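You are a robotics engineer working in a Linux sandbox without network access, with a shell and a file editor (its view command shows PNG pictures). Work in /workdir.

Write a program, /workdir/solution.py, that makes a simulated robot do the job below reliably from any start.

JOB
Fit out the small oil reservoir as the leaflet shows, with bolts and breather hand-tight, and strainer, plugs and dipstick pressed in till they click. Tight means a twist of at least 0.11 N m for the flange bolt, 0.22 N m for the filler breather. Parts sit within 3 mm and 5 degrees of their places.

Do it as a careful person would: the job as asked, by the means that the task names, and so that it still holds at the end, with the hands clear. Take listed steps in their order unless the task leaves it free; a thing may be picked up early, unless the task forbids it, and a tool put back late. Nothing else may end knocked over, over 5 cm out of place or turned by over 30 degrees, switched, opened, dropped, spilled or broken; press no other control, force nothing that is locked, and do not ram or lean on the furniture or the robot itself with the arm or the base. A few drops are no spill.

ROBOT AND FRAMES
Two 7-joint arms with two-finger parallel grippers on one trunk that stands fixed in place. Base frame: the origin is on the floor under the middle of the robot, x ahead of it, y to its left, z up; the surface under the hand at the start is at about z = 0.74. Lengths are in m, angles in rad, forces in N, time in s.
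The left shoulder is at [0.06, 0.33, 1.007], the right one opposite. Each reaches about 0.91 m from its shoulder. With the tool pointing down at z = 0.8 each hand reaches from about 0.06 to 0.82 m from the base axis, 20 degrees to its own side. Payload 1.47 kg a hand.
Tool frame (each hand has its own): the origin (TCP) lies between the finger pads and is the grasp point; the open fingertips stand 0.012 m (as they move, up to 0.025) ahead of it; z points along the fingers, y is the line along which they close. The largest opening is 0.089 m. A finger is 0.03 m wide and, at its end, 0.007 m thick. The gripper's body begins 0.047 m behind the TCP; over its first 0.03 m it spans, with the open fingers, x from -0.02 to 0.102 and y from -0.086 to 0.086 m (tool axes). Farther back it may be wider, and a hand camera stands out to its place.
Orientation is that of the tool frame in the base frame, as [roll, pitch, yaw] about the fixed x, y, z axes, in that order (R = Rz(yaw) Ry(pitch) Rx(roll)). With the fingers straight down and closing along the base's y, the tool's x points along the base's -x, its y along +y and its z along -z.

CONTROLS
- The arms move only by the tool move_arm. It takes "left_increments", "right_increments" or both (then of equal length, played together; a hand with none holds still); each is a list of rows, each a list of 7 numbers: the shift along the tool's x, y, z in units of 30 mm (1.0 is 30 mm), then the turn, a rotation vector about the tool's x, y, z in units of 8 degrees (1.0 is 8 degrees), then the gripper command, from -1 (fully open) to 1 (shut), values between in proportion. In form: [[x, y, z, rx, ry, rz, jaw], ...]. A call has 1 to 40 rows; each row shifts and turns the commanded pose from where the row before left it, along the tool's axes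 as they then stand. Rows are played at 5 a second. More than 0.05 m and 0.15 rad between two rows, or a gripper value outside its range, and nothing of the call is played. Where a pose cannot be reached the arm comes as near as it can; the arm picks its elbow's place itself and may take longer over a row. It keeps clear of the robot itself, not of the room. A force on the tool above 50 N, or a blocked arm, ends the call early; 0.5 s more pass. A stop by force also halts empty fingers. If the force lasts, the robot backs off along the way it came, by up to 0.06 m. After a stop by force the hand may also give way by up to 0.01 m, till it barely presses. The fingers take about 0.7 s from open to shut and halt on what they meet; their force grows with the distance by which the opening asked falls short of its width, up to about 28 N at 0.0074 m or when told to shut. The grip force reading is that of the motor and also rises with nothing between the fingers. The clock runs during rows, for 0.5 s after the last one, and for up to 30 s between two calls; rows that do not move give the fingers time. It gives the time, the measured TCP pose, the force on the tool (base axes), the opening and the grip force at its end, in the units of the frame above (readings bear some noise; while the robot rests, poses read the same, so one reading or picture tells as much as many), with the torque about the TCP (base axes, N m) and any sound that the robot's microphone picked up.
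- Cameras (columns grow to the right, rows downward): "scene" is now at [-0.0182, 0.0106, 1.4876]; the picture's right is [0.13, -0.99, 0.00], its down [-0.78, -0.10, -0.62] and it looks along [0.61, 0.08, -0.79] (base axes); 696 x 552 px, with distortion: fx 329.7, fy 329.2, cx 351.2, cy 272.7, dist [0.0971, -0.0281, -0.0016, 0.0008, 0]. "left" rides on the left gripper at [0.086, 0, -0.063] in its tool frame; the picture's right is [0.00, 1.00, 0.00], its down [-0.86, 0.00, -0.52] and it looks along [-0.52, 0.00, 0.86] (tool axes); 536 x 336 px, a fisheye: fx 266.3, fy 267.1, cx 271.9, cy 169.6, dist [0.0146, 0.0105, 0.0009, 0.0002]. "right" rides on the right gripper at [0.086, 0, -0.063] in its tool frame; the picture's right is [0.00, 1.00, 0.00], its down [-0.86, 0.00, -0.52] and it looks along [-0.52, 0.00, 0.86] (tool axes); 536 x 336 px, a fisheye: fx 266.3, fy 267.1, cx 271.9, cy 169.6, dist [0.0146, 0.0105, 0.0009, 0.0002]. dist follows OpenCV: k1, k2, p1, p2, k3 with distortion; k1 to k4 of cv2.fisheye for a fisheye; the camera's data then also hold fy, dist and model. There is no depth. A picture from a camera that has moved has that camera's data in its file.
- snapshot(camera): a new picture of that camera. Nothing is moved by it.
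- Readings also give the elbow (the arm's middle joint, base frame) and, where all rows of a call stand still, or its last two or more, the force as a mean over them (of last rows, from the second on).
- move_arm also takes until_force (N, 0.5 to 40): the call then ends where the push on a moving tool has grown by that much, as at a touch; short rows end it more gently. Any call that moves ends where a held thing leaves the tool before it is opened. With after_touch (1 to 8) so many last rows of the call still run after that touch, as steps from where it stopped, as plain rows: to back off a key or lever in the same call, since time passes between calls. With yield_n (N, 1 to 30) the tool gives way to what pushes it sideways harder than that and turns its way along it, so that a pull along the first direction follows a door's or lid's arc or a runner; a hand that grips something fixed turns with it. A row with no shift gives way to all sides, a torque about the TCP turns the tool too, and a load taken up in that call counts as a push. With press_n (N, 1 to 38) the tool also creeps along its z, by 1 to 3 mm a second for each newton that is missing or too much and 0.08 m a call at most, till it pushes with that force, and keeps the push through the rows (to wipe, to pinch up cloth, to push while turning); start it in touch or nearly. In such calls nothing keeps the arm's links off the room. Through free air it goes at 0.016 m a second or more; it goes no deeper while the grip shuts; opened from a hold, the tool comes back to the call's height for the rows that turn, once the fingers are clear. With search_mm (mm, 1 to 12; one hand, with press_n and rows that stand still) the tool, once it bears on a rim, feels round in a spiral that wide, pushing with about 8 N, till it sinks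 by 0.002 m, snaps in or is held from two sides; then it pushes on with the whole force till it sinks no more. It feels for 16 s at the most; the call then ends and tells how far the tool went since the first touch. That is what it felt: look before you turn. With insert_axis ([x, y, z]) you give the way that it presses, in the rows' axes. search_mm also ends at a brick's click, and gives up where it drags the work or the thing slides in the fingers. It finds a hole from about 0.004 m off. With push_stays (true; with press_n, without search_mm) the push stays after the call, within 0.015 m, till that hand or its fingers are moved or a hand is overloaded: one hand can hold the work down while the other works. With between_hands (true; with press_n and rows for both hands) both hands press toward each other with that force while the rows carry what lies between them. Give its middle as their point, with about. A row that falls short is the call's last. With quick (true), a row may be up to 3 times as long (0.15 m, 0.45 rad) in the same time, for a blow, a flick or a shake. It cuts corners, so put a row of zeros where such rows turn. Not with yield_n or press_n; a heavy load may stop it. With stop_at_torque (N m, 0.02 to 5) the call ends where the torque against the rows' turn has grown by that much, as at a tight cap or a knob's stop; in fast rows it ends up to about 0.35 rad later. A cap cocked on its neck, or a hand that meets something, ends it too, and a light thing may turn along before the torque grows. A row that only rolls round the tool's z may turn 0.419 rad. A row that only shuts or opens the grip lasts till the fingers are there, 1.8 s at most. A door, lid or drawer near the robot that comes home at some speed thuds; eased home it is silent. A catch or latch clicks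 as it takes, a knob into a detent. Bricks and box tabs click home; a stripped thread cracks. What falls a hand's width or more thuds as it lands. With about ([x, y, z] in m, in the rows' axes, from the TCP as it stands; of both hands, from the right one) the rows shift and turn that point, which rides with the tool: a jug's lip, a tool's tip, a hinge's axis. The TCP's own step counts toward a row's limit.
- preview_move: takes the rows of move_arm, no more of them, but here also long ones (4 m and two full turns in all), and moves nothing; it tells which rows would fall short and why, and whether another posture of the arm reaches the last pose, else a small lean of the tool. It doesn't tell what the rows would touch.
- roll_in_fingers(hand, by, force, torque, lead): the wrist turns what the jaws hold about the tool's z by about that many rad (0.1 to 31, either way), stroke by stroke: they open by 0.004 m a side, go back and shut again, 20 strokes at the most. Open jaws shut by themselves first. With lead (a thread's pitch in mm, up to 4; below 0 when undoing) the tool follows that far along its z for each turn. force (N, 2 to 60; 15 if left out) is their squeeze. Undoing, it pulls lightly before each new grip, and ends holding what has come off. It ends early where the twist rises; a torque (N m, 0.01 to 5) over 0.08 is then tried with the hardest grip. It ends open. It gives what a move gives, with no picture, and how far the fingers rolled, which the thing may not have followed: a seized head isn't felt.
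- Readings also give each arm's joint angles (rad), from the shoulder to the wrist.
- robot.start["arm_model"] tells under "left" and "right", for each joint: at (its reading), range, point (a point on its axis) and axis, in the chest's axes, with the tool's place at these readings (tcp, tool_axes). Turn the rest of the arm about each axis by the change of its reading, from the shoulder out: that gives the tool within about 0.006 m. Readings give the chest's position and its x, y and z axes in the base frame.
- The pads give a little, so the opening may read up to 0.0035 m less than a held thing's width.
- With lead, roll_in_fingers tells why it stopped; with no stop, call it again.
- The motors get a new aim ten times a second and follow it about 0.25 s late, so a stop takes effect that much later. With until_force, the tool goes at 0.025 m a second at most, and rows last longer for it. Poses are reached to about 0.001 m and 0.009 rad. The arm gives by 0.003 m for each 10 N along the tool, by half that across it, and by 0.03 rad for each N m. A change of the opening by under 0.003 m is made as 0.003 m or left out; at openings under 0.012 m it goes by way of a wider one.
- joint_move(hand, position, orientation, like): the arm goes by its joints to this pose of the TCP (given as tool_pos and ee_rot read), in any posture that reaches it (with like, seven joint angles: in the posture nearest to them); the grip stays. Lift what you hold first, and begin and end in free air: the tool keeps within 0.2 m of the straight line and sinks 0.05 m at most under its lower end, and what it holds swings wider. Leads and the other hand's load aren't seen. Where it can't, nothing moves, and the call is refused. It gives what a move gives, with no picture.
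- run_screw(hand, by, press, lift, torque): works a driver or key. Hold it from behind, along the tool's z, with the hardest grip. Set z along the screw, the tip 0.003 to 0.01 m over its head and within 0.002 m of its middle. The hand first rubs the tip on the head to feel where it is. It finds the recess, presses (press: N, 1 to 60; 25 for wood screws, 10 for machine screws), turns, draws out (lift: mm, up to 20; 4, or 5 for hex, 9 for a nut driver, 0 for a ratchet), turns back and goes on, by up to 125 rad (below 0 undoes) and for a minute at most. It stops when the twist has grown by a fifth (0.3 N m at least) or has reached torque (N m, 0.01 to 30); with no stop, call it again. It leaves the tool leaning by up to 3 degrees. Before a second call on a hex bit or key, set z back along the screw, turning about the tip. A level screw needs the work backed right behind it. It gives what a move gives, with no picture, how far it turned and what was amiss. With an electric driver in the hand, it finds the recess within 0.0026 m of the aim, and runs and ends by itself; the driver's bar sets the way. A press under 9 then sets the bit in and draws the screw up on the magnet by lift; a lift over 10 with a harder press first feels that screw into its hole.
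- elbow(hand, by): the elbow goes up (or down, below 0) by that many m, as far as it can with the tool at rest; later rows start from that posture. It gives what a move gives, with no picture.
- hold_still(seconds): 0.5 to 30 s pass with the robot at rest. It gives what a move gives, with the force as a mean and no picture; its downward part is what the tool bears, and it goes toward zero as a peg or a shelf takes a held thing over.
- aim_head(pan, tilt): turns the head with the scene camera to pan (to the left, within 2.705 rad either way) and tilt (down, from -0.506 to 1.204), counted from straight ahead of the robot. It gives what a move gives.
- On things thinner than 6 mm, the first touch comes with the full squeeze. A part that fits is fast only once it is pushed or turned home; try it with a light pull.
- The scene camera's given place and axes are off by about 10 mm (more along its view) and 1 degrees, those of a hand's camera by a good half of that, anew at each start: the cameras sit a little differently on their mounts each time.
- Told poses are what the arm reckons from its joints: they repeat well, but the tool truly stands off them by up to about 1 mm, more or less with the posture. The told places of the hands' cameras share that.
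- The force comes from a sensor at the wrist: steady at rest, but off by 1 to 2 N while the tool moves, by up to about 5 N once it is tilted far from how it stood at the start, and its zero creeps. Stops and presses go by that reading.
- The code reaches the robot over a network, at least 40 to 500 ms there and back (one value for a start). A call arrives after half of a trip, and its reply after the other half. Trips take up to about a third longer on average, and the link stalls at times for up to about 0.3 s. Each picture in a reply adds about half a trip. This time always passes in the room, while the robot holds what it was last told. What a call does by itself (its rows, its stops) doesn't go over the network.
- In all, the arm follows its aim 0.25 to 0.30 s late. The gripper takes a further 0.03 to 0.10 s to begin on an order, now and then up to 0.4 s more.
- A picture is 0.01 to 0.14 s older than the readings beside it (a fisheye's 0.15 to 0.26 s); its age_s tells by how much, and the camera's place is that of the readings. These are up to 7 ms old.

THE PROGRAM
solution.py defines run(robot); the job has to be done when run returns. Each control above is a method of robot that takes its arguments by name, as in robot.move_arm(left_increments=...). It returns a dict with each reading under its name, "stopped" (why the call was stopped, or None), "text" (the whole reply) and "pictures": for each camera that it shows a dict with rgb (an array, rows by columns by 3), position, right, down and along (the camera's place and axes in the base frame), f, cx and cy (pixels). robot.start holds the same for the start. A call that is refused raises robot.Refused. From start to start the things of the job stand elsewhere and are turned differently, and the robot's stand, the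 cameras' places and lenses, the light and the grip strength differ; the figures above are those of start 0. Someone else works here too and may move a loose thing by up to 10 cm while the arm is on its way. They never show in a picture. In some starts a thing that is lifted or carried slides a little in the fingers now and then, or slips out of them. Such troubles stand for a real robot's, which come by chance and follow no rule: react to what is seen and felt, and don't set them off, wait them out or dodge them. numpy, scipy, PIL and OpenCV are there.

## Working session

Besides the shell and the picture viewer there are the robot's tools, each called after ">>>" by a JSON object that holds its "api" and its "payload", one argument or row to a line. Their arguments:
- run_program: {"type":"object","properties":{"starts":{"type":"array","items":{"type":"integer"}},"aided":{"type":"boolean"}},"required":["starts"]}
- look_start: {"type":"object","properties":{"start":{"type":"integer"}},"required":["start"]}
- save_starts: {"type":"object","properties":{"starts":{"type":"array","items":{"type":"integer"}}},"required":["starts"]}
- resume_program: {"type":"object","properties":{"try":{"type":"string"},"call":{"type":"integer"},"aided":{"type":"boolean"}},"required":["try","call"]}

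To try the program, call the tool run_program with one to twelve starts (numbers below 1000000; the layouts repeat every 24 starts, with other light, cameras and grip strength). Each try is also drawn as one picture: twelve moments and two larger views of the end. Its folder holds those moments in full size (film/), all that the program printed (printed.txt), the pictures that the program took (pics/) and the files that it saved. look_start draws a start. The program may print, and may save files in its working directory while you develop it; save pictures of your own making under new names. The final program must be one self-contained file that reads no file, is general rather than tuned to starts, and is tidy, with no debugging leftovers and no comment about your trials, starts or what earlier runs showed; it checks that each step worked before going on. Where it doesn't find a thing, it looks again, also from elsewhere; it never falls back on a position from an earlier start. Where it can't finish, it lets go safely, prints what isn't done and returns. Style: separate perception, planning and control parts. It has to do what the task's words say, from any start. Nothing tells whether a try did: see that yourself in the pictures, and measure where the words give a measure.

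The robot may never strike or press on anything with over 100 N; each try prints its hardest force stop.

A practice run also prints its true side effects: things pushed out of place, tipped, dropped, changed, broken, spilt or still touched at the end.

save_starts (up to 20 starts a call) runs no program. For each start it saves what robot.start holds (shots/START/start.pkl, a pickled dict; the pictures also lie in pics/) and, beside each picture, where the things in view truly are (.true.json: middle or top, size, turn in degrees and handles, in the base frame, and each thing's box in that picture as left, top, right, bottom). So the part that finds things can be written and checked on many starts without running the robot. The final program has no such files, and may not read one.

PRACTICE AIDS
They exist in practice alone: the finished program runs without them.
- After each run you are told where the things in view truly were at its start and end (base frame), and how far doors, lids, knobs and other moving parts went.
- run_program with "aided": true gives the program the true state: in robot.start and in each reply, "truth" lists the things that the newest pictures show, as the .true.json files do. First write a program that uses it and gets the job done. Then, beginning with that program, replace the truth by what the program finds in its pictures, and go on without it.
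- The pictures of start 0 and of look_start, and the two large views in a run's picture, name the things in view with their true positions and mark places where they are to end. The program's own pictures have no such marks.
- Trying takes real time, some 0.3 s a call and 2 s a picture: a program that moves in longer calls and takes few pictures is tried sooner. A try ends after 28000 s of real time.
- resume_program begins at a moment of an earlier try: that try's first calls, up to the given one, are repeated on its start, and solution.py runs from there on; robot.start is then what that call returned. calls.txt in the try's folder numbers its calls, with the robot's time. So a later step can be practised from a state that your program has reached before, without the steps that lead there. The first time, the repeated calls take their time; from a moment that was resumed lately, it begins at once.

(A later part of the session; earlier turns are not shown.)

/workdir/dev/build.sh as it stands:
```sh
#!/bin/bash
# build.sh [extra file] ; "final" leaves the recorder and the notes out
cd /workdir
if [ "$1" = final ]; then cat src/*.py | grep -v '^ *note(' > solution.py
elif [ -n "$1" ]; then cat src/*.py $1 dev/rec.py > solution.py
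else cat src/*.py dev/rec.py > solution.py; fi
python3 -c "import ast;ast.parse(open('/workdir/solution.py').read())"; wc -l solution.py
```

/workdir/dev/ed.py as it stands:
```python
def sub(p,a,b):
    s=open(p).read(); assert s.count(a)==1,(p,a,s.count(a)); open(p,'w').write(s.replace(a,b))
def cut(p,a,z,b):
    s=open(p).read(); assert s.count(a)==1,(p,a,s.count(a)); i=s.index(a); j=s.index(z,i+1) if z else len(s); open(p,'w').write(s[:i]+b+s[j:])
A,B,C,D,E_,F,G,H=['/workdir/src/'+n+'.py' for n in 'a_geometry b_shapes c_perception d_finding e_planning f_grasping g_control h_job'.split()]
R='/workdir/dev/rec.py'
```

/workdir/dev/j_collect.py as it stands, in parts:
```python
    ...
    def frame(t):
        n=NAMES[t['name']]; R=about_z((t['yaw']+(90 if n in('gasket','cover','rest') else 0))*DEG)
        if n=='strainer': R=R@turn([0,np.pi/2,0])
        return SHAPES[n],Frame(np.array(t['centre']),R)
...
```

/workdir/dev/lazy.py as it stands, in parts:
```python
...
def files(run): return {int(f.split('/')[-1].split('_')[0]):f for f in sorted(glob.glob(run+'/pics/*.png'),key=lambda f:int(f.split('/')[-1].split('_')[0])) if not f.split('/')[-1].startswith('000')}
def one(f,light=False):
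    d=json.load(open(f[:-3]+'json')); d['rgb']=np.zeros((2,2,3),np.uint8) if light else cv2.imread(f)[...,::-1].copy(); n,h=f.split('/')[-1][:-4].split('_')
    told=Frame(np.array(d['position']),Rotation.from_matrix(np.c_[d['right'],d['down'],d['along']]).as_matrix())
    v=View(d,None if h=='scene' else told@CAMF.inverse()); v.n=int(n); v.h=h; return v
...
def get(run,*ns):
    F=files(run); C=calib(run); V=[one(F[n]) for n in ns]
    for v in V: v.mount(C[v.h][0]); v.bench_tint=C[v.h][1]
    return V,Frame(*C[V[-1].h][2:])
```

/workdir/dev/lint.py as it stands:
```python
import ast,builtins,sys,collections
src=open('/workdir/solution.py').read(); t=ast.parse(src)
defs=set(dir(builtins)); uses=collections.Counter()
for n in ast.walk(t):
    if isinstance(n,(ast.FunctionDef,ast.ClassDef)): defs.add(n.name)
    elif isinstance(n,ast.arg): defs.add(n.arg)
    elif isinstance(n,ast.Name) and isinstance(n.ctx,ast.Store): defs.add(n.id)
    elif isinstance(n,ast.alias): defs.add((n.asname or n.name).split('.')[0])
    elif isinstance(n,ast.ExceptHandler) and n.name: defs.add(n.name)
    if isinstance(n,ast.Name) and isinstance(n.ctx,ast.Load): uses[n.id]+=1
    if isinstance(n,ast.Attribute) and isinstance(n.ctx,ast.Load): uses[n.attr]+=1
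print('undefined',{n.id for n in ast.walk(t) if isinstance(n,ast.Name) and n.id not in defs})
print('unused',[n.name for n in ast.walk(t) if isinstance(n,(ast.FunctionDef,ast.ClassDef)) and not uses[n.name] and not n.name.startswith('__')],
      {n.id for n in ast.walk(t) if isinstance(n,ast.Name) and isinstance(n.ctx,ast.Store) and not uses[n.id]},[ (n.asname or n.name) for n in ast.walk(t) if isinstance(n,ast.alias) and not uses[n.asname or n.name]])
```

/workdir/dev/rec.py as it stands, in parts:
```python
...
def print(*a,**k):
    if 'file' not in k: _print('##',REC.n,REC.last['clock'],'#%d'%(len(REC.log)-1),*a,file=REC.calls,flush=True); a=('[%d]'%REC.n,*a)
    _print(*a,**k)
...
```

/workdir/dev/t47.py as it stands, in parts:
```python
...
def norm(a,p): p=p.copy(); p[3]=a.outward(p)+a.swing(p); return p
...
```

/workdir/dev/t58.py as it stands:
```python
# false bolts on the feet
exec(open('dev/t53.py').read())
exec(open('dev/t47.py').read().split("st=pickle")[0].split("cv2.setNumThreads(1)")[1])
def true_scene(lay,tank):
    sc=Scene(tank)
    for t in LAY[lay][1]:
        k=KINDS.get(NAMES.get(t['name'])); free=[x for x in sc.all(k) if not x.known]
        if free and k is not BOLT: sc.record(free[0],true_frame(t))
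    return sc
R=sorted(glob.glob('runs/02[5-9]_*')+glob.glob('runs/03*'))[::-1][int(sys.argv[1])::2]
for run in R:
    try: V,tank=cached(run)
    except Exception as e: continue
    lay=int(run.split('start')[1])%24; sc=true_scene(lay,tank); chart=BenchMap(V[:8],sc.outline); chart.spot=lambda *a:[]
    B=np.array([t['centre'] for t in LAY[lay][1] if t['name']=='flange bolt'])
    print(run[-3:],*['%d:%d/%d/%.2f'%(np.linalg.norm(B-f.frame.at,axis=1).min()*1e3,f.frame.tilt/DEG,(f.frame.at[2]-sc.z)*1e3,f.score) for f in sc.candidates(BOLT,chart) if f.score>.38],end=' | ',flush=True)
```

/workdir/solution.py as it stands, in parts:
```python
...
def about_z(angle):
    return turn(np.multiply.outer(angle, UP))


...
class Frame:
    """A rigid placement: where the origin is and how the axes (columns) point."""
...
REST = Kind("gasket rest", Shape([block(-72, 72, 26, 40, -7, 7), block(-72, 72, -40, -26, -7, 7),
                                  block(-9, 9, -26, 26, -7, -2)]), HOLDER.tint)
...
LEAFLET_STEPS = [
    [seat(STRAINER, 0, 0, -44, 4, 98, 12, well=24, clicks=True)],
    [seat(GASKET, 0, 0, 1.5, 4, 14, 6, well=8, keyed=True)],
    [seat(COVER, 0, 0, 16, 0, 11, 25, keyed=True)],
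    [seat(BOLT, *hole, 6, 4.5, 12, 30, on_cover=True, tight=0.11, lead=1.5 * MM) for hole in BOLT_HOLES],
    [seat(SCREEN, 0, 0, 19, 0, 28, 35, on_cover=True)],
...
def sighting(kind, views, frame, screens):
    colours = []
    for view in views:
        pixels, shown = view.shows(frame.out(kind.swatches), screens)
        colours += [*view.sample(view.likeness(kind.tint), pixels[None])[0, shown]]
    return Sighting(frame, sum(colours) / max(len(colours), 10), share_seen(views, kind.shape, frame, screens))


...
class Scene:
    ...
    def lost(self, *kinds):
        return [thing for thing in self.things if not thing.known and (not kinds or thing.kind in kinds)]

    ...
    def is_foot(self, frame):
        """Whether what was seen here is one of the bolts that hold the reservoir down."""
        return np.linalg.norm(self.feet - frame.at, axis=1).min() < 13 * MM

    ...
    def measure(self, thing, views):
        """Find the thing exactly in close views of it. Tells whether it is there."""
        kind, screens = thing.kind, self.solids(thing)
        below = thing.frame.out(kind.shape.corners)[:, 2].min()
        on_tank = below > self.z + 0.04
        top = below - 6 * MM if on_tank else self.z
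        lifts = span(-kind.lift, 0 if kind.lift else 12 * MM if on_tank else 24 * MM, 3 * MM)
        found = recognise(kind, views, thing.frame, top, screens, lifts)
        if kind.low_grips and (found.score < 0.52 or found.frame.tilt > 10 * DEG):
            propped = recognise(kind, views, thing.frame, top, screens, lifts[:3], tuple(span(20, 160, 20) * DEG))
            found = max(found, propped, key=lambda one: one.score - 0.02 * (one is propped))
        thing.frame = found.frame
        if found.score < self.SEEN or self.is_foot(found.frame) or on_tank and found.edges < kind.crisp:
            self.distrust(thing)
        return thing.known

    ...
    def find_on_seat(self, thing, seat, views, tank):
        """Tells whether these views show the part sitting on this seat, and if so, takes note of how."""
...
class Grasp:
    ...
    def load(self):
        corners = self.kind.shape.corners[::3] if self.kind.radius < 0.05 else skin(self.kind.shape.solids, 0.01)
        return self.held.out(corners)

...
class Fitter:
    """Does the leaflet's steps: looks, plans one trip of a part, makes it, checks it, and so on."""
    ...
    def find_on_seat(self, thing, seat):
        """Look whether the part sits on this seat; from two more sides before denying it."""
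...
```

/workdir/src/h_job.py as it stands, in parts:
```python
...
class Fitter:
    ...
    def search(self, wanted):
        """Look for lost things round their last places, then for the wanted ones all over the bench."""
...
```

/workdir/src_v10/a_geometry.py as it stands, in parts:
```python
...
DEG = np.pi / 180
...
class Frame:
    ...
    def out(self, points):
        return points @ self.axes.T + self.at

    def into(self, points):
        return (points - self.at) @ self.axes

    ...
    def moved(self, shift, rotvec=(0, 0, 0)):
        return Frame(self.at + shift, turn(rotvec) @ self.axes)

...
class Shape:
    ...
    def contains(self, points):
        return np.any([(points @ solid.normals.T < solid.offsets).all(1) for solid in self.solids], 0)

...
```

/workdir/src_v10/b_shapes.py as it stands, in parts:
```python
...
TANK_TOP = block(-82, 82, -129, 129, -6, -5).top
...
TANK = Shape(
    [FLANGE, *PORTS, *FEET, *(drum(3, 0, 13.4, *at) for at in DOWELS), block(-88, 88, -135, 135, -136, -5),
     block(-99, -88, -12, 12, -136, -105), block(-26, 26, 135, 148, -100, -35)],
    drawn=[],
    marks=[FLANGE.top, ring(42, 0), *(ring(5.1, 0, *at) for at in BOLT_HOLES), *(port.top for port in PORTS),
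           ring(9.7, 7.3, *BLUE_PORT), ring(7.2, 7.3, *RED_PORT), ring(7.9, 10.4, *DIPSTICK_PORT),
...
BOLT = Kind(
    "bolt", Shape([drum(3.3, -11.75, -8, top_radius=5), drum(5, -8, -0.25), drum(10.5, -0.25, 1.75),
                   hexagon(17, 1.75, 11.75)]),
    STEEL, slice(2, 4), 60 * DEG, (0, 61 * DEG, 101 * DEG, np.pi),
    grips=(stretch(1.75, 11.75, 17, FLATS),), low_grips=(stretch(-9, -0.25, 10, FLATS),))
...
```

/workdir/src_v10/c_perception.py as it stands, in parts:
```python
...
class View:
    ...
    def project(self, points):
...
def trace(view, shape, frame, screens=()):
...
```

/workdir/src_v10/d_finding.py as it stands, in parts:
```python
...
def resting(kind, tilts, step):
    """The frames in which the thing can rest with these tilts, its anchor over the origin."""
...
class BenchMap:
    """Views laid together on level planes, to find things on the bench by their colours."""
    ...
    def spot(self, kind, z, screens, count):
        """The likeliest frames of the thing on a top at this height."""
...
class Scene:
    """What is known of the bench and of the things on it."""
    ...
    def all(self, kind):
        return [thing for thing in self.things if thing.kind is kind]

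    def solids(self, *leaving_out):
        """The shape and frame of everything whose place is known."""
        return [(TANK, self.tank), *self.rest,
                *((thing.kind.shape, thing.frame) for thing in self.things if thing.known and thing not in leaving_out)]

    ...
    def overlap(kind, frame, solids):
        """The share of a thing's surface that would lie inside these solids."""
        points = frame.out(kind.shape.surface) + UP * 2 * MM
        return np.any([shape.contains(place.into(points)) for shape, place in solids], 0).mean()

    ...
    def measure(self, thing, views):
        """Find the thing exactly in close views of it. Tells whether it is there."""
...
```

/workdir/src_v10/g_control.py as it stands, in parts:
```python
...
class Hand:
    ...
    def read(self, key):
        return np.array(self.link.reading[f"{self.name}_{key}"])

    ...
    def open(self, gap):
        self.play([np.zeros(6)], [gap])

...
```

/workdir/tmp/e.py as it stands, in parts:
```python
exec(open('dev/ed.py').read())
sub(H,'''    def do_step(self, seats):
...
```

```bash
cd /workdir && python3 - <<'EOF'
import glob,re,collections
D=collections.defaultdict(list)
for f in sorted(glob.glob('/workdir/runs/*/trace.txt')):
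    L=open(f).read().split('\n')
    for i,l in enumerate(L):
        m=re.search(r'measured ([a-z ]+?) ([\d.]+) ([\d.]+)\s*$',l)
        if m: D[m[1]].append((float(m[2]),float(m[3]),f.split('/')[-2]+':'+l.split()[1]))
for k,v in D.items():
    s=sorted(((c+2*e)/3,c,e,r) for c,e,r in v)
    print(k,len(v))
    for a,c,e,r in s:
        if .2<a<.5: print('   %.2f c%.2f e%.2f'%(a,c,e),r)
EOF
cat > dev/t92.py <<'EOF'
# scores of false bolt sightings in close views
exec(open('/workdir/dev/lazy.py').read())
rng=np.random.default_rng(int(sys.argv[1])); t0=time.time()
runs=sorted(glob.glob('/workdir/runs/049_*')+glob.glob('/workdir/runs/054_*'))
while time.time()-t0<470:
    run=runs[rng.integers(len(runs))]; F=files(run); ns=[n for n in F if 'scene' not in F[n]]
    i=rng.integers(20,len(ns)-1); a,b=one(F[ns[i]],True),one(F[ns[i+1]],True)
    if a.h!=b.h: continue
    pa,pb=(v.camera.at+v.camera.axis*.16 for v in(a,b))
    if np.linalg.norm(pa-pb)>.02 or pa[2]>.8 or np.linalg.norm(a.camera.at-b.camera.at)<.05: continue
    V,tank=get(run,ns[i],ns[i+1]); sc=Scene(tank); p=(pa+pb)/2
    chart=BenchMap(V,np.array([p+[x,y,0] for x,y in((-.09,-.09),(.09,-.09),(.09,.09),(-.09,.09))])*[1,1,0]+[0,0,sc.z])
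    spots=[f.at for f in chart.spot(BOLT,sc.z,sc.solids(),2)]+[p+np.r_[rng.uniform(-.07,.07,2),0] for _ in range(3)]
    for k,s in enumerate(spots):
        if TANK.contains(tank.into(np.r_[s[:2],sc.z+.03])[None])[0]: continue
        t=sc.all(BOLT)[0]; t.frame=resting(BOLT,BOLT.tilts[1:2],1.)[0].moved(np.r_[s[:2],sc.z]); t.known=True
        S=[]
        def note(*x,**k): S.append(x)
        sc.measure(t,V); c,e=S[0][2:]
        px=V[0].project(t.frame.at)
        print(run.split('/')[-1],ns[i],ns[i+1],'%.2f %.2f %.2f'%((c+2*e)/3,c,e),'tilt %d'%(t.frame.tilt/DEG),'low %d'%((t.frame.out(BOLT.shape.corners)[:,2].min()-sc.z)*1e3),'px %d %d'%tuple(px),'d %d'%(np.linalg.norm((t.frame.at-p)[:2])*1e3),flush=True)
        t.known=False
EOF
for k in 1 2; do OMP_NUM_THREADS=1 timeout 550 python3 dev/t92.py $k > tmp/ph$k.txt 2>&1 & done; wait; cat tmp/ph[12].txt | wc -l; cat tmp/ph[12].txt | sort -k4 -r -n | awk '$4>0.27 && $4<0.5' | head -70
```

```text
strainer 101
   0.24 c0.41 e0.15 034_start313:80
   0.47 c0.89 e0.26 026_start153:111
   0.49 c0.63 e0.43 025_start136:136
   0.49 c0.81 e0.34 026_start150:80
   0.50 c0.87 e0.31 026_start146:77
gasket 53
cover 58
bolt 309
   0.21 c0.04 e0.30 048_start329:1731
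   0.22 c0.16 e0.25 025_start142:564
   0.24 c0.19 e0.26 025_start142:433
   0.24 c0.09 e0.31 025_start142:365
   0.25 c0.19 e0.28 025_start142:769
   0.25 c0.19 e0.28 025_start142:734
   0.26 c0.18 e0.30 026_start145:1116
   0.34 c0.47 e0.28 045_start329:349
   0.36 c0.65 e0.22 045_start326:595
   0.39 c0.71 e0.23 045_start329:290
   0.41 c0.59 e0.32 048_start329:829
   0.42 c0.64 e0.30 025_start138:421
   0.42 c0.59 e0.34 048_start329:214
   0.42 c0.52 e0.37 043_start330:45
   0.43 c0.66 e0.31 026_start145:998
   0.44 c0.61 e0.35 025_start139:448
   0.44 c0.65 e0.33 026_start145:875
   0.44 c0.69 e0.31 048_start329:893
   0.44 c0.63 e0.35 025_start142:601
   0.45 c0.62 e0.36 025_start142:806
   0.45 c0.67 e0.34 034_start318:189
   0.45 c0.60 e0.38 025_start138:548
   0.46 c0.44 e0.46 048_start318:304
   0.46 c0.71 e0.33 028_start187:512
   0.46 c0.66 e0.36 025_start142:402
   0.47 c0.49 e0.46 025_start132:948
   0.47 c0.69 e0.36 048_start329:1097
   0.48 c0.65 e0.39 045_start329:688
   0.48 c0.52 e0.45 025_start132:925
   0.48 c0.49 e0.47 025_start132:586
   0.48 c0.51 e0.46 025_start132:902
   0.48 c0.68 e0.38 025_start142:418
   0.48 c0.50 e0.47 025_start132:608
   0.48 c0.86 e0.30 048_start329:474
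   0.49 c0.48 e0.49 025_start132:767
   0.49 c0.51 e0.47 025_start132:427
   0.49 c0.66 e0.40 027_start147:470
   0.49 c0.72 e0.38 025_start142:549
   0.49 c0.74 e0.37 025_start142:350
   0.49 c0.67 e0.41 043_start330:25
   0.50 c0.51 e0.49 025_start132:744
   0.50 c0.61 e0.44 045_start326:384
   0.50 c0.75 e0.37 026_start145:616
   0.50 c0.69 e0.40 025_start133:385
screen 52
breather 71
   0.36 c0.54 e0.27 026_start147:861
   0.38 c0.72 e0.21 026_start147:1158
   0.39 c0.76 e0.21 026_start147:1024
   0.39 c0.74 e0.22 026_start147:743
   0.40 c0.81 e0.20 026_start147:1107
   0.40 c0.67 e0.27 026_start147:540
   0.44 c0.74 e0.29 026_start147:690
   0.47 c0.54 e0.44 048_start318:1192
   0.48 c0.56 e0.44 048_start318:657
   0.48 c0.66 e0.40 026_start147:666
   0.49 c0.55 e0.46 048_start318:677
   0.49 c0.55 e0.46 048_start318:1035
   0.49 c0.54 e0.46 048_start318:1212
   0.49 c0.55 e0.46 048_start318:1350
   0.49 c0.54 e0.47 048_start318:881
   0.49 c0.55 e0.46 048_start318:1015
   0.50 c0.55 e0.47 048_start318:861
red plug 47
blue plug 54
dipstick 56
   0.49 c0.79 e0.33 026_start155:967
212
049_start345 288 290 0.49 0.64 0.42 tilt 0 low 0 px 269 168 d 0
049_start338 547 549 0.49 0.95 0.26 tilt 0 low 2 px 274 151 d 5
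049_start336 371 373 0.49 0.91 0.28 tilt 0 low 17 px 152 157 d 56
054_start359 254 256 0.48 0.95 0.24 tilt 63 low 0 px 347 90 d 63
054_start355 534 536 0.48 0.88 0.28 tilt 123 low 0 px 306 227 d 55
049_start339 250 252 0.48 0.64 0.40 tilt 0 low 0 px 402 146 d 88
049_start343 687 690 0.47 0.84 0.28 tilt 58 low 3 px 370 90 d 75
054_start355 534 536 0.46 0.74 0.31 tilt 55 low 0 px 373 169 d 71
054_start355 379 384 0.46 0.88 0.25 tilt 62 low -1 px 184 191 d 66
054_start359 254 256 0.45 0.94 0.20 tilt 55 low 25 px 380 70 d 77
054_start356 489 492 0.45 0.80 0.28 tilt 143 low 0 px 269 171 d 3
054_start355 563 565 0.45 0.83 0.25 tilt 62 low 0 px 303 208 d 75
054_start355 379 384 0.45 0.88 0.24 tilt 62 low -1 px 184 191 d 66
054_start353 460 463 0.45 0.88 0.24 tilt 54 low 1 px 270 169 d 3
049_start336 371 373 0.45 0.83 0.26 tilt 0 low -1 px 275 255 d 90
049_start336 371 373 0.45 0.83 0.26 tilt 0 low -1 px 275 255 d 90
054_start351 226 228 0.44 0.89 0.21 tilt 96 low 0 px 280 221 d 49
054_start351 742 744 0.42 0.99 0.13 tilt 60 low 23 px 114 219 d 100
054_start351 742 744 0.42 0.99 0.13 tilt 60 low 23 px 114 219 d 100
054_start351 742 744 0.42 0.90 0.19 tilt 0 low 0 px 298 270 d 96
054_start351 742 744 0.42 0.90 0.19 tilt 0 low 0 px 298 270 d 96
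054_start351 742 744 0.42 0.86 0.20 tilt 42 low 3 px 200 230 d 69
054_start359 254 256 0.41 0.96 0.13 tilt 60 low 0 px 370 166 d 60
049_start336 287 289 0.41 0.73 0.25 tilt 0 low 25 px 330 270 d 95
054_start359 254 256 0.40 0.80 0.20 tilt 65 low 0 px 311 263 d 82
054_start359 254 256 0.40 0.80 0.20 tilt 65 low 0 px 311 263 d 82
054_start351 742 744 0.40 0.87 0.17 tilt 0 low 9 px 243 250 d 62
054_start355 563 565 0.39 0.76 0.21 tilt 32 low 0 px 348 191 d 78
049_start344 463 465 0.39 0.84 0.16 tilt 61 low 0 px 331 207 d 40
049_start344 324 328 0.39 0.56 0.30 tilt 100 low 6 px 306 -11 d 98
054_start353 526 528 0.38 0.64 0.25 tilt 119 low 1 px 276 169 d 2
054_start353 284 288 0.38 0.68 0.23 tilt 138 low 0 px 276 171 d 4
049_start344 463 465 0.38 0.72 0.21 tilt 102 low 0 px 310 286 d 92
054_start351 742 744 0.37 0.89 0.11 tilt 63 low 14 px 184 224 d 64
054_start351 742 744 0.36 0.76 0.16 tilt 62 low 20 px 245 252 d 54
054_start351 228 231 0.36 0.88 0.10 tilt 56 low 20 px 399 21 d 95
054_start350 523 525 0.36 0.39 0.35 tilt 61 low 0 px 273 161 d 0
054_start356 604 608 0.35 0.63 0.21 tilt 60 low 0 px 292 176 d 25
054_start355 534 536 0.35 0.51 0.26 tilt 62 low 0 px 255 258 d 93
054_start359 529 532 0.34 0.60 0.21 tilt 119 low 2 px 263 166 d 2
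054_start359 529 532 0.34 0.57 0.22 tilt 0 low 0 px 158 222 d 89
049_start336 287 289 0.34 0.79 0.11 tilt 101 low 24 px 156 252 d 94
049_start346 463 465 0.32 0.62 0.17 tilt 0 low 0 px 172 199 d 72
054_start359 254 256 0.31 0.78 0.07 tilt 62 low 0 px 322 211 d 43
049_start345 288 290 0.30 0.56 0.17 tilt 133 low 6 px 281 215 d 36
054_start355 379 384 0.29 0.37 0.26 tilt 0 low -1 px 211 209 d 61
054_start353 284 288 0.29 0.48 0.20 tilt 64 low -1 px 273 159 d 6
054_start350 523 525 0.29 0.44 0.21 tilt 99 low -1 px 271 164 d 1
049_start339 218 220 0.29 0.66 0.10 tilt 77 low 0 px 288 223 d 52
049_start336 371 373 0.29 0.50 0.18 tilt 58 low 0 px 182 124 d 47
049_start336 576 579 0.28 0.49 0.18 tilt 105 low -1 px 257 187 d 31
```

```bash
cd /workdir && cat > dev/t93.py <<'EOF'
exec(open('/workdir/dev/lazy.py').read())
run='/workdir/runs/054_start352'
V,tank=get(run,1383,1385); sc=Scene(tank)
p=np.mean([v.camera.at+v.camera.axis*.16 for v in V],0); print(p,tank.into(p)*1e3)
for tl in BOLT.tilts:
  for lift in (0,.0055):
    t=sc.all(BOLT)[0]; t.frame=resting(BOLT,[tl],1.)[0].moved(np.r_[p[:2],tank.out(TANK_TOP)[0,2]+lift]); t.known=True
    S=[]
    def note(*x,**k): S.append(x)
    ok=sc.measure(t,V); c,e=S[0][2:]
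    print(ok,'%.2f %.2f'%(c,e),(tank.into(t.frame.at)*1e3).round(1),t.frame.tilt/DEG,'overlap',sc.overlap(BOLT,t.frame,sc.solids(t)))
F=files(run); print([(n,F[n].split('_')[-1]) for n in F if n>1340])
print(TANK_TOP)
EOF
OMP_NUM_THREADS=1 timeout 500 python3 dev/t93.py; sed -n 136,215p src/b_shapes.py; grep -n "def contains" -B2 -A12 src/*.py; grep -n "def surface" -A10 src/*.py
```

```text
[ 0.6669 -0.0638  0.8805] [  47.2514 -103.4662    4.868 ]
True 0.83 0.43 [  44.4 -102.4    8. ] 59.03927837792842 overlap 0.46440677966101696
True 0.75 0.56 [  44.1 -102.7    6. ] 0.0 overlap 0.4745762711864407
True 0.83 0.43 [  44.4 -102.4    8. ] 59.03927837792842 overlap 0.46440677966101696
True 0.75 0.56 [  44.1 -102.7    6. ] 0.0 overlap 0.4745762711864407
True 0.83 0.43 [  44.4 -102.4    8. ] 59.03927837792842 overlap 0.46440677966101696
True 0.75 0.56 [  44.1 -102.7    6. ] 0.0 overlap 0.4745762711864407
True 0.83 0.43 [  44.4 -102.4    8. ] 59.03927837792842 overlap 0.46440677966101696
True 0.75 0.56 [  44.1 -102.7    6. ] 0.0 overlap 0.4745762711864407
[(1342, 'right.png'), (1346, 'right.png'), (1349, 'right.png'), (1352, 'right.png'), (1360, 'left.png'), (1363, 'left.png'), (1366, 'left.png'), (1369, 'left.png'), (1373, 'left.png'), (1375, 'left.png'), (1377, 'left.png'), (1383, 'right.png'), (1385, 'right.png'), (1392, 'left.png')]
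[[-0.082 -0.129 -0.005]
 [ 0.082 -0.129 -0.005]
 [ 0.082  0.129 -0.005]
 [-0.082  0.129 -0.005]]
    grips=(stretch(44, 55, 24),), low_grips=(stretch(22, 32, 15),))
STAND = Kind("dipstick stand", Shape([drum(29, -50, -40), drum(10.5, -40, 50)], step=3 * MM), STEEL, slice(1))
HOLDER = Kind("holder", Shape([block(-90, 90, -46, 46, -11, 11)],
                              [*(ring(6, 11, x, -22) for x in (-66, -22, 22, 66)), ring(8.3, 11, -44, 24),
                               ring(10.8, 11, 22, 24)], step=5 * MM), (0.085, -0.012), period=2 * np.pi)
REST = Kind("gasket rest", Shape([block(-72, 72, 26, 40, -7, 7), block(-72, 72, -40, -26, -7, 7),
                                  block(-9, 9, -26, 26, -7, -2)]), HOLDER.tint)
LEAFLET = Kind("leaflet", Shape([block(-210, 210, -95, -50, -132.5, -132), *map(leaflet_slice, *np.add.outer(
    [0, 26.5], np.arange(-132.5, 132, 26.5)))], drawn=[], step=10 * MM, marks=[np.array(
        [[-210, -96.5, -132.5], [210, -96.5, -132.5], [210, 37, 132.5], [-210, 37, 132.5]]) * MM]),
    STEEL, slice(1), 2 * np.pi)


@dataclass(frozen=True, eq=False)
class Seat:
    """Where a part goes, in the reservoir's axes. Heights are those of the part over its home."""
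    kind: Kind
    home: np.ndarray
    bears: float            # at this height it first bears, once it has found its way in
    clear: float            # at this height it is clear of everything beneath it
    max_lean: float         # of the hand that brings it
    well: float = 0         # how far the fingers may dip below the flange's face
    keyed: bool = False     # it goes on square with the flange
    on_cover: bool = False
    clicks: bool = False
    tight: float = 0        # the twist (N m) that it has to be screwed to
    lead: float = 0         # of its thread, for each turn

    def height(self, turned):
        """How high the part stands once it has been screwed in by this angle."""
        return self.bears - self.lead * turned / (2 * np.pi)


def seat(kind, x, y, z, bears, clear, max_lean, well=0, **fastening):
    return Seat(kind, np.array([x, y, z]) * MM, bears * MM, clear * MM, max_lean * DEG, well * MM, **fastening)


LEAFLET_STEPS = [
    [seat(STRAINER, 0, 0, -44, 4, 98, 12, well=24, clicks=True)],
    [seat(GASKET, 0, 0, 1.5, 4, 14, 6, well=8, keyed=True)],
    [seat(COVER, 0, 0, 16, 0, 11, 25, keyed=True)],
    [seat(BOLT, *hole, 6, 4.5, 12, 30, on_cover=True, tight=0.11, lead=1.5 * MM) for hole in BOLT_HOLES],
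    [seat(SCREEN, 0, 0, 19, 0, 28, 35, on_cover=True)],
    [seat(BREATHER, 0, 0, 40, 4, 20, 30, on_cover=True, tight=0.22, lead=2 * MM)],
    [seat(BLUE_PLUG, *BLUE_PORT, 10, 9, 9.5, 20, clicks=True), seat(RED_PLUG, *RED_PORT, 10, 9, 9.5, 20, clicks=True)],
    [seat(DIPSTICK, *DIPSTICK_PORT, -22, 1, 89, 45, clicks=True)]]

# The gripper, in its tool frame.
OPENING = 88.7 * MM
CAMERA_AT = np.array([0.086, 0.0, -0.063])
CAMERA_DIP = 31.2 * DEG


def fingertip(gap):
    """How far the fingertips stand ahead of the TCP at this opening."""
    return np.sqrt(0.055 ** 2 - (gap / 2 - 0.0089) ** 2) - 0.02984


@lru_cache(maxsize=None)
def fingers(gap_mm):
    """The fingers and their linkage, as the hand's camera sees them."""
    inner, tip, outer = gap_mm / 2, fingertip(gap_mm * MM) / MM, 51 + 0.4 * gap_mm
    pieces = [(15, inner, inner + 7.5, tip - 10, tip), (15, inner, inner + 13, tip - 32, tip - 10),
              (17, inner, inner + 26, -47, tip - 32), (9, inner, outer, -75, tip - 52)]
    return Shape([block(-x, x, *sorted((side * y0, side * y1)), z0, z1)
                  for x, y0, y1, z0, z1 in pieces for side in (-1, 1)], step=0.1)


def skin(solids, step):
    """Points all over the faces of these blocks."""
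    points = []
    for solid in solids:
        low, high = solid.corners.min(0), solid.corners.max(0)
        cloud = grid(*(span(a, b, step) for a, b in zip(low, high)))
        points.append(cloud[(np.isclose(cloud, low) | np.isclose(cloud, high)).any(1)])
    return np.vstack(points)


def palm(z, half_x, half_y, squareness):
    """A cross-section of the gripper's body: a rectangle with rounded corners."""
src/a_geometry.py-243-                          for solid in self.solids])
src/a_geometry.py-244-
src/a_geometry.py:245:    def contains(self, points):
src/a_geometry.py-246-        return np.any([(points @ solid.normals.T < solid.offsets).all(1) for solid in self.solids], 0)
src/a_geometry.py-247-
src/a_geometry.py-248-    def hides(self, points, eye):
src/a_geometry.py-249-        return np.any([solid.hides(points, eye) for solid in self.solids], 0)
src/a_geometry.py-250-
src/a_geometry.py-251-    def outline(self, eye):
src/a_geometry.py-252-        """Points, directions and lengths of the edges that show from the eye (own axes)."""
src/a_geometry.py-253-        samples = self.samples
src/a_geometry.py-254-        flanks = [solid.flanks(eye) for solid in self.drawn if solid.round]
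src/a_geometry.py-255-        if flanks:
src/a_geometry.py-256-            extra = sample_lines(*(np.vstack(ends) for ends in zip(*flanks)), self.step)
src/a_geometry.py-257-            samples = [np.concatenate(pair) for pair in zip(samples, extra)]
src/a_geometry.py:240:    def surface(self):
src/a_geometry.py-241-        """Points all over the sides of its solids."""
src/a_geometry.py-242-        return np.vstack([np.vstack(np.linspace(solid.bottom, solid.top, 2 + int(np.ptp(solid.corners[:, 2]) / self.step)))
src/a_geometry.py-243-                          for solid in self.solids])
src/a_geometry.py-244-
src/a_geometry.py-245-    def contains(self, points):
src/a_geometry.py-246-        return np.any([(points @ solid.normals.T < solid.offsets).all(1) for solid in self.solids], 0)
src/a_geometry.py-247-
src/a_geometry.py-248-    def hides(self, points, eye):
src/a_geometry.py-249-        return np.any([solid.hides(points, eye) for solid in self.solids], 0)
src/a_geometry.py-250-
```

```bash
cd /workdir && python3 - <<'EOF'
exec(open('dev/ed.py').read())
sub(D,"""        if found.score < self.SEEN or self.is_foot(found.frame) or on_tank and found.edges < kind.crisp:
""","""        clear = found.edges >= kind.crisp
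        mirroring = kind is BOLT and clear and found.colour > 0.2       # a bolt takes on the colours round it
        if found.score < self.SEEN and not mirroring or on_tank and not clear or self.is_foot(found.frame):
""")
EOF
dev/build.sh final; python3 dev/lint.py; diff tmp/final_v10.py solution.py
```

```text
2550 solution.py
undefined set()
unused ['run'] {'_'} []
1098c1098,1100
<         if found.score < self.SEEN or self.is_foot(found.frame) or on_tank and found.edges < kind.crisp:
---
>         clear = found.edges >= kind.crisp
>         mirroring = kind is BOLT and clear and found.colour > 0.2       # a bolt takes on the colours round it
>         if found.score < self.SEEN and not mirroring or on_tank and not clear or self.is_foot(found.frame):
```

>>> {"api": "run_program", "payload": {
  "starts": [352]
}}

```text
start 352: the program ran to its end; ended at 1566 s after 710 calls; force stops 0; side effects: none; picture: runs/055_start352/film.png
truly, at the start (base frame, m): cork gasket middle [0.579, 0.27, 0.755], turned -81.0 degrees; cover plate middle [0.599, 0.507, 0.753], turned 160.0 degrees; filler screen middle [0.741, -0.269, 0.758], turned 116.0 degrees; suction strainer middle [0.487, 0.105, 0.761], turned 174.0 degrees; flange bolt middle [0.471, 0.036, 0.752], turned 64.0 degrees; flange bolt middle [0.746, -0.112, 0.752], turned 128.0 degrees; flange bolt middle [0.426, -0.081, 0.752], turned 82.0 degrees; flange bolt middle [0.681, -0.361, 0.752], turned 134.0 degrees; filler breather middle [0.852, -0.269, 0.763], turned -162.0 degrees; red port plug middle [0.485, -0.112, 0.752], turned -126.0 degrees; blue port plug middle [0.483, -0.398, 0.752], turned 112.0 degrees; dipstick middle [0.682, -0.173, 0.808], turned -101.0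 degrees; gasket rest middle [0.579, 0.27, 0.747], turned -81.0 degrees; bolt holder middle [0.5, -0.255, 0.751], turned -90.0 degrees
truly, at the end (base frame, m): cork gasket middle [0.62, 0.04, 0.877], turned -90.0 degrees; cover plate middle [0.62, 0.039, 0.892], turned 90.0 degrees; flange bolt middle [0.671, 0.087, 0.882], turned 86.0 degrees; flange bolt middle [0.671, -0.007, 0.882], turned 129.0 degrees; flange bolt middle [0.569, 0.087, 0.882], turned 100.0 degrees; flange bolt middle [0.569, -0.007, 0.882], turned 163.0 degrees; filler breather middle [0.62, 0.039, 0.916], turned -81.0 degrees; red port plug middle [0.576, -0.064, 0.886], turned -126.0 degrees; blue port plug middle [0.664, -0.064, 0.886], turned 142.0 degrees; dipstick middle [0.62, 0.144, 0.854], turned -78.0 degrees
All parts are fitted.
```

```bash
cd /workdir && cat runs/055_start352/printed.txt; sed -n 392,415p runs/054_start352/calls.txt; sed -n 1,36p dev/rec.py; sed -n 58,120p dev/rec.py; grep -n "class Link" -A50 src/g_control.py
```

```text
All parts are fitted.
392 922.9 s move_arm
393 923.0 s snapshot
394 924.2 s move_arm
395 928.8 s move_arm
396 929.7 s joint_move
397 931.0 s move_arm
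398 935.4 s move_arm
399 936.8 s move_arm
400 936.9 s snapshot
401 937.9 s move_arm
402 941.0 s move_arm
403 941.1 s snapshot
404 942.2 s move_arm
405 945.0 s move_arm
406 945.1 s snapshot
407 946.1 s move_arm
408 949.3 s move_arm
409 949.5 s snapshot
410 959.3 s move_arm
411 960.5 s move_arm
412 963.2 s move_arm
413 963.4 s snapshot
414 969.0 s move_arm
415 969.1 s snapshot


# ---------------------------------------------------------------- development recorder
import pickle as _pickle, time as _time
CAP=4500
class _Enough(BaseException): pass
class _Recorder:
    def __init__(s,robot):
        s._r=robot; s.start=robot.start; s.Refused=robot.Refused; s.log=[]; s.last=robot.start; s.n=0; s.calls=open('trace.txt','w'); s.tag=''; s.truth=[]
    def held(s,r,h):
        if not r.get('truth') or r[h+'_finger_gap']>.06: return ''
        F=Frame(np.array(r[h+'_tool_pos']),Rotation.from_euler('xyz',r[h+'_ee_rot']).as_matrix())
        T=[t for t in r['truth'] if _NAMES.get(t['name'])==s.part]
        if not T: return ''
        t=min(T,key=lambda t:np.linalg.norm(t['centre']-F.at))
        return 'PART %s %s %s tilt %s'%(s.part,t['centre'],np.round(F.into(np.array(t['centre']))*1e3,1).tolist(),t.get('tilt'))
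    part=''
    def __getattr__(s,name):
        def f(**k):
            s.n+=1
            try: r=getattr(s._r,name)(**k)
            except s.Refused as e:
                print(s.n,name,'REFUSED',e,file=s.calls,flush=True); raise
            if name=='snapshot':
                c=k['camera']; s.log.append(dict(pic={**r['pictures'][c],'rgb':cv2.imencode('.png',r['pictures'][c]['rgb'])[1]},cam=c,tag=s.tag,truth=r.get('truth'),state={a:b for a,b in s.last.items() if a not in('pictures','truth','arm_model','text')},n=s.n))
                print(s.n,'snapshot',c,'#%d'%(len(s.log)-1),s.tag,file=s.calls,flush=True)
            else:
                s.last=r
                if r['clock']>CAP: raise _Enough()
                h=k.get('hand') or ('left' if 'left_increments' in k else 'right')
                o={a:(round(b,3) if isinstance(b,float) else b) for a,b in k.items() if 'increments' not in a and a not in('hand','like','position','orientation','insert_axis')}
                x={a:str(b)[:70 if a=='stopped' else 160] for a,b in r.items() if b is not None and not a.startswith(('stopped in','left_','right_','chest','head','pictures','truth','text','clock','stops so')) and 'joints allow' not in a}
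                print(s.n,r['clock'],name[:5],h[0],len(k.get(h+'_increments',[])),o or '',r[h+'_tool_pos'],r[h+'_ee_rot'],'F',r[h+'_wrist_force'],'T',r[h+'_torque'],'g',r[h+'_finger_gap'],'q',np.round(r[h+'_joint angles'],1).tolist(),x or '',s.held(r,h),file=s.calls,flush=True)
            return r
        return f
_NAMES={'suction strainer':'strainer','cork gasket':'gasket','cover plate':'cover','flange bolt':'bolt','filler screen':'screen','filler breather':'breather','blue port plug':'blue plug','red port plug':'red plug','dipstick':'dipstick','dipstick stand':'dipstick stand','bolt holder':'holder'}
_look=Hand.look
def _look2(s):
    v=_look(s); REC.log[-1].update(mount=s.mount,bench_tint=s.bench_tint,tank=s.tank and (s.tank.at,s.tank.yaw),things=[(t.kind.name,t.frame.at,t.frame.axes,t.known) for t in FIT.scene.things if t.frame is not None]); return v
Hand.look=_look2
_run=run
def run(robot):
    global REC
    REC=_Recorder(robot); t=_time.process_time()
    try: _run(REC)
    except _Enough: print('CUT OFF')
    finally:
        _pickle.dump(REC.log,open('log.pkl','wb')); print('cpu',round(_time.process_time()-t),'pictures',len(REC.log))
172:class Link:
173-    """The robot, with its latest readings."""
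174-
175-    def __init__(self, robot):
176-        self.robot, self.reading = robot, robot.start
177-        self.clicked = False        # whether a click has been heard since this was last cleared
178-
179-    def call(self, control, **arguments):
180-        try:
181-            reply = getattr(self.robot, control)(**arguments)
182-        except self.robot.Refused as refusal:
183-            raise Trouble(f"{control} was refused: {refusal}") from refusal
184-        self.clicked |= any(word in str(reply.get("heard")) for word in ("snap", "click"))
185-        if "clock" in reply:
186-            self.reading = reply
187-        return reply
188-
```

```bash
cd /workdir && cp solution.py tmp/final_v11.py && tail -30 runs/053_start340/solution.py; grep -n "arm_model\|robot.start\|\.start\[" src/*.py; grep -n "class Hand" -A32 src/g_control.py; grep -n "snapshot" runs/054_start352/calls.txt | awk -F: '$1>360 && $1<410'; ls runs/054_start352/pics | grep png | sort -n | awk -F_ '$1>370 && $1<430' | tr '\n' ' '; ls shots | head -40 | tr '\n' ' '; grep -l "def run" dev/*.py tmp/*.py
```

```text
def run(robot):
    s=robot.start
    print(s['clock'],s.get('stops so far'),s.get('stopped'),s['left_wrist_force'],s['left_torque'],s['right_wrist_force'])
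src/e_planning.py:22:        model = start["arm_model"][name]
src/g_control.py:176:        self.robot, self.reading = robot, robot.start
9:class Hand:
10-    """One arm with its gripper, wrist sensor and camera."""
11-
12-    def __init__(self, link, name):
13-        self.link, self.name, self.arm = link, name, Arm(name, link.reading)
14-        self.asked = OPENING            # the opening that the jaws were last told
15-        self.mount = np.zeros(6)        # the camera's mounting error
16-        self.bench_tint = (0, 0)        # the bench's colour to this camera
17-        self.tank = None                # where this hand finds the reservoir
18-        self.thing = self.grasp = None  # what it holds, and how
19-        self.home = np.r_[self.arm.shoulder[:2] + [0.2, 0.22 * self.arm.side], 1.1, self.arm.side * 48 * DEG, 0, 0]
20-
21-    def read(self, key):
22-        return np.array(self.link.reading[f"{self.name}_{key}"])
23-
24-    @property
25-    def tool(self):
26-        return Frame(self.read("tool_pos"), Rotation.from_euler("xyz", self.read("ee_rot")).as_matrix())
27-
28-    @property
29-    def gap(self):
30-        return float(self.read("finger_gap"))
31-
32-    @property
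33-    def pose(self):
34-        """The tool's pose, its heading counted the way round that the wrist has really turned."""
35-        pose = pose_of(self.tool)
36-        swing, wrist = self.arm.swing(pose), -self.arm.sense * self.read("joint angles")[6]
37-        if abs(swing) > 100 * DEG and abs(wrist) > 1:
38-            swing = wrist + wrap(swing - wrist)
39-        pose[3] = self.arm.outward(pose) + swing
40-        return pose
41-
365:365 846.7 s snapshot
367:367 852.0 s snapshot
369:369 860.2 s snapshot
373:373 877.9 s snapshot
375:375 883.3 s snapshot
377:377 887.5 s snapshot
384:384 911.1 s snapshot
387:387 915.3 s snapshot
390:390 919.0 s snapshot
393:393 923.0 s snapshot
400:400 936.9 s snapshot
403:403 941.1 s snapshot
406:406 945.1 s snapshot
409:409 949.5 s snapshot
390_left.png 392_left.png 396_left.png 412_left.png 414_left.png 417_left.png 421_left.png 423_left.png 425_left.png 0 1 10 11 12 13 14 15 16 17 18 19 2 20 200 201 202 203 204 205 206 207 208 209 21 210 211 212 213 214 215 216 217 218 219 22 220 221 222 223 dev/e1.py
dev/e2.py
dev/e3.py
dev/e4.py
dev/e5.py
dev/e6.py
dev/e7.py
dev/j_body.py
dev/j_collect.py
dev/j_drop.py
dev/j_hand.py
dev/j_push.py
dev/j_rake.py
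dev/j_see.py
dev/j_settle.py
dev/j_shut.py
dev/j_state.py
dev/rec.py
tmp/final_v10.py
tmp/final_v11.py
tmp/final_v8.py
tmp/p2.py
```

>>> {"api": "save_starts", "payload": {
  "starts": [352]
}}

```text
shots/352: start.pkl, pics/000_scene.true.json, pics/000_right.true.json, pics/000_left.true.json
```

```bash
cd /workdir && sed -n 15,45p src/e_planning.py && python3 - <<'EOF'
import pickle,json,numpy as np
s=pickle.load(open('shots/352/start.pkl','rb'))
m=json.dumps(s['arm_model'],default=lambda a:np.asarray(a).tolist())
open('solution.py','w').write(open('tmp/final_v11.py').read()+'''

_run=run
_search=Fitter.search
def _first(s,wanted):
    Fitter.search=_search; sc=s.scene
    for step in LEAFLET_STEPS[:3]:
        seat=step[0]; t=sc.all(seat.kind)[0]; t.frame,t.known,t.seat,t.done=sc.tank@Frame(seat.home),True,seat,True
    sc.rest=[(REST.shape,Frame(np.array([0.579,0.27,0.747]),about_z(-81*DEG)))]
    for seat in LEAFLET_STEPS[3]:
        t=sc.lost(BOLT)[0]
        if s.find_on_seat(t,seat): t.seat,t.done=seat,True; print('seated',seat.home)
    _search(s,wanted)
Fitter.search=_first
_measure=Scene.measure
def _m(s,t,v):
    r=_measure(s,t,v); f=sighting(t.kind,v,t.frame,s.solids(t)); print('measure',t.kind.name,t.frame.at.round(3),round(t.frame.tilt/DEG),round(f.colour,2),round(f.edges,2),r); return r
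Scene.measure=_m
_rake=Fitter.rake
def _r(s,t): print('rake'); _rake(s,t)
Fitter.rake=_r
def run(robot):
    robot.start.setdefault('arm_model',%s)
    _run(robot)
'''%m)
EOF
```

```text
class Arm:
    """One arm's kinematics, with the elbow kept up."""
    FREE = [0, 1, 3, 4, 5, 6]
    MAX_SWING = 165 * DEG       # of the heading, from straight away from the shoulder
    MIN_ROOM = 0.24             # between the wrist and the other arm's shoulder

    def __init__(self, name, start):
        model = start["arm_model"][name]
        chest = Frame(np.array(start["chest position"]), np.array(start["chest axes"]).T)
        self.name, self.zero, self.limits = name, np.array(model["at"]), np.array(model["range"])
        self.points, self.axes = chest.out(np.array(model["point"])), unit(np.array(model["axis"]) @ chest.axes.T)
        self.tool = chest @ Frame(np.array(model["tcp"]), Rotation.from_matrix(np.array(model["tool_axes"]).T).as_matrix())
        self.shoulder, self.sense = self.points[0], np.sign(self.axes[0, 2])
        self.side = np.sign(self.shoulder[1])
        self.wrist = self.tool.into(self.points[5])
        self.length = np.linalg.norm(self.points[[0, 5]] - self.points[3], axis=1).sum()    # from shoulder to wrist

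    def outward(self, points):
        return bearing(points[..., :3] - self.shoulder)

    def swing(self, poses):
        return wrap(poses[..., 3] - self.outward(poses))

    def distance(self, point):
        return np.linalg.norm((point[..., :3] - self.shoulder)[..., :2], axis=-1)

    def overreach(self, poses):
        """By how much the arm is too short for each pose; below 0, how much it has to spare."""
        x, y, z = ((self.shoulder - poses[:, None, :3]) @ tool_axes(poses))[:, 0].T
        return np.hypot(np.hypot(x, y) - np.hypot(*self.wrist[:2]), z - self.wrist[2]) - self.length
```

>>> {"api": "resume_program", "payload": {
  "try": "054_start352",
  "call": 398
}}

```text
start 352: the program crashed; ended at 936 s after 0 calls; force stops 0; side effects: none; picture: runs/057_start352/film.png
truly, at the start (base frame, m): cork gasket middle [0.579, 0.27, 0.755], turned -81.0 degrees; cover plate middle [0.599, 0.507, 0.753], turned 160.0 degrees; filler screen middle [0.741, -0.269, 0.758], turned 116.0 degrees; suction strainer middle [0.487, 0.105, 0.761], turned 174.0 degrees; flange bolt middle [0.471, 0.036, 0.752], turned 64.0 degrees; flange bolt middle [0.746, -0.112, 0.752], turned 128.0 degrees; flange bolt middle [0.426, -0.081, 0.752], turned 82.0 degrees; flange bolt middle [0.681, -0.361, 0.752], turned 134.0 degrees; filler breather middle [0.852, -0.269, 0.763], turned -162.0 degrees; red port plug middle [0.485, -0.112, 0.752], turned -126.0 degrees; blue port plug middle [0.483, -0.398, 0.752], turned 112.0 degrees; dipstick middle [0.682, -0.173, 0.808], turned -101.0 degrees; gasket rest middle [0.579, 0.27, 0.747], turned -81.0 degrees; bolt holder middle [0.5, -0.255, 0.751], turned -90.0 degrees
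truly, at the end (base frame, m): cork gasket middle [0.62, 0.039, 0.877], turned -90.0 degrees; cover plate middle [0.62, 0.039, 0.892], turned 90.0 degrees; filler screen middle [0.741, -0.269, 0.758], turned 116.0 degrees; suction strainer middle [0.62, 0.04, 0.832], turned 15.0 degrees; flange bolt middle [0.569, 0.087, 0.882], turned 52.0 degrees; flange bolt middle [0.509, -0.047, 0.751], turned -153.0 degrees; flange bolt middle [0.569, -0.007, 0.882], turned 171.0 degrees; filler breather middle [0.852, -0.269, 0.763], turned -162.0 degrees; red port plug middle [0.485, -0.112, 0.752], turned -126.0 degrees; blue port plug middle [0.483, -0.398, 0.752], turned 112.0 degrees; dipstick middle [0.682, -0.173, 0.808], turned -101.0 degrees; bolt holder middle [0.5, -0.255, 0.751], turned -90.0 degrees; dipstick stand middle [0.682, -0.173, 0.79], turned -101.0 degrees; gasket rest middle [0.579, 0.27, 0.747], turned -81.0 degrees
_run_code
  File "solution.py", line 2573, in run
    robot.start.setdefault('arm_model',{"left": {"at": [1.03585, -0.32865, -0.54507, 2.06298, -0.17157, 1.36555, -2.59164], "range": [[-3.05433, 3.05433], [-2.02458, 2.05949], [-3.05433, 3.05433], [-0.05236, 3.15905], [-3.05433, 3.05433], [-1.65806, 3.10669], [-3.05433, 3.05433]], "point": [[0.06, 0.33, 0.0], [0.06, 0.33, 0.0], [0.0118, 0.4114, 0.2773], [0.0569, 0.3887, 0.2918], [0.3629, 0.2165, 0.2967], [0.3629, 0.2165, 0.2967], [0.4276, 0.1767, 0.1996]], "axis": [[0.0, 0.0, -1.0], [0.8603, 0.5098, 0.0], [0.1645, -0.2777, -0.9465], [0.4855, 0.8581, -0.1674], [-0.8344, 0.5119, 0.2041], [0.5229, 0.8524, -0.0002], [0.0003, 0.0, 1.0]], "slides": [false, false, false, false, false, false, false], "tcp": [0.4276, 0.1767, 0.0498], "tool_axes": [[-1.0, 0.0004, 0.0003], [0.0004, 1.0, 0.0], [-0.0003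, 0.0, -1.0]]}, "right": {"at": [1.0013, -0.44366, -0.34505, 2.01428, -0.14591, 1.54881, -2.45062], "range": [[-3.05433, 3.05433], [-2.02458, 2.05949], [-3.05433, 3.05433], [-0.05236, 3.15905], [-3.05433, 3.05433], [-1.65806, 3.10669], [-3.05433, 3.05433]], "point": [[0.06, -0.33, 0.0], [0.06, -0.33, 0.0], [-0.0078, -0.4359, 0.2646], [0.0312, -0.4079, 0.2858], [0.3036, -0.1973, 0.3548], [0.3036, -0.1973, 0.3548], [0.3621, -0.1489, 0.2577]], "axis": [[0.0, 0.0, 1.0], [-0.8422, 0.5392, 0.0], [-0.2315, -0.3616, 0.9032], [-0.6279, 0.7647, 0.1452], [0.7705, 0.637, -0.0226], [-0.6372, 0.7707, -0.0001], [-0.0004, -0.0004, -1.0]], "slides": [false, false, false, false, false, false, false], "tcp": [0.3621, -0.149, 0.1079], "tool_axes": [[-1.0, 0.0002, 0.0004], [0.0002, 1.0, -0.0004], [-0.0004, -0.0004, -1.0]]}})
                                                                                                                                                                                                                                                                                                                                                                                                                                                                                                                                                                                                                                                                            ^^^^^
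NameError: name 'false' is not defined. Did you mean: 'False'?
```

```bash
cd /workdir && sed -i 's/\bfalse\b/False/g' solution.py && diff <(head -2550 solution.py) tmp/final_v11.py && cp solution.py tmp/resume352.py
```

```text
(no output)
```

>>> {"api": "resume_program", "payload": {
  "try": "054_start352",
  "call": 398
}}

```text
start 352: the program ran to its end; ended at 1041 s after 29 calls; force stops 0; side effects: none; picture: runs/058_start352/film.png
truly, at the start (base frame, m): cork gasket middle [0.579, 0.27, 0.755], turned -81.0 degrees; cover plate middle [0.599, 0.507, 0.753], turned 160.0 degrees; filler screen middle [0.741, -0.269, 0.758], turned 116.0 degrees; suction strainer middle [0.487, 0.105, 0.761], turned 174.0 degrees; flange bolt middle [0.471, 0.036, 0.752], turned 64.0 degrees; flange bolt middle [0.746, -0.112, 0.752], turned 128.0 degrees; flange bolt middle [0.426, -0.081, 0.752], turned 82.0 degrees; flange bolt middle [0.681, -0.361, 0.752], turned 134.0 degrees; filler breather middle [0.852, -0.269, 0.763], turned -162.0 degrees; red port plug middle [0.485, -0.112, 0.752], turned -126.0 degrees; blue port plug middle [0.483, -0.398, 0.752], turned 112.0 degrees; dipstick middle [0.682, -0.173, 0.808], turned -101.0 degrees; gasket rest middle [0.579, 0.27, 0.747], turned -81.0 degrees; bolt holder middle [0.5, -0.255, 0.751], turned -90.0 degrees
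truly, at the end (base frame, m): cork gasket middle [0.62, 0.039, 0.877], turned -90.0 degrees; cover plate middle [0.62, 0.039, 0.892], turned 90.0 degrees; filler screen middle [0.741, -0.269, 0.758], turned 116.0 degrees; flange bolt middle [0.569, 0.087, 0.882], turned 52.0 degrees; flange bolt middle [0.746, -0.112, 0.752], turned 128.0 degrees; flange bolt middle [0.509, -0.047, 0.751], turned -153.0 degrees; flange bolt middle [0.569, -0.007, 0.882], turned 171.0 degrees; filler breather middle [0.852, -0.269, 0.763], turned -162.0 degrees; red port plug middle [0.485, -0.112, 0.752], turned -126.0 degrees; blue port plug middle [0.483, -0.398, 0.752], turned 112.0 degrees; dipstick middle [0.682, -0.173, 0.808], turned -101.0 degrees
Giving up: the left camera does not show the reservoir clearly.
Not fitted: strainer, gasket, cover, bolt, bolt, bolt, bolt, screen, breather, blue plug, red plug, dipstick.
```

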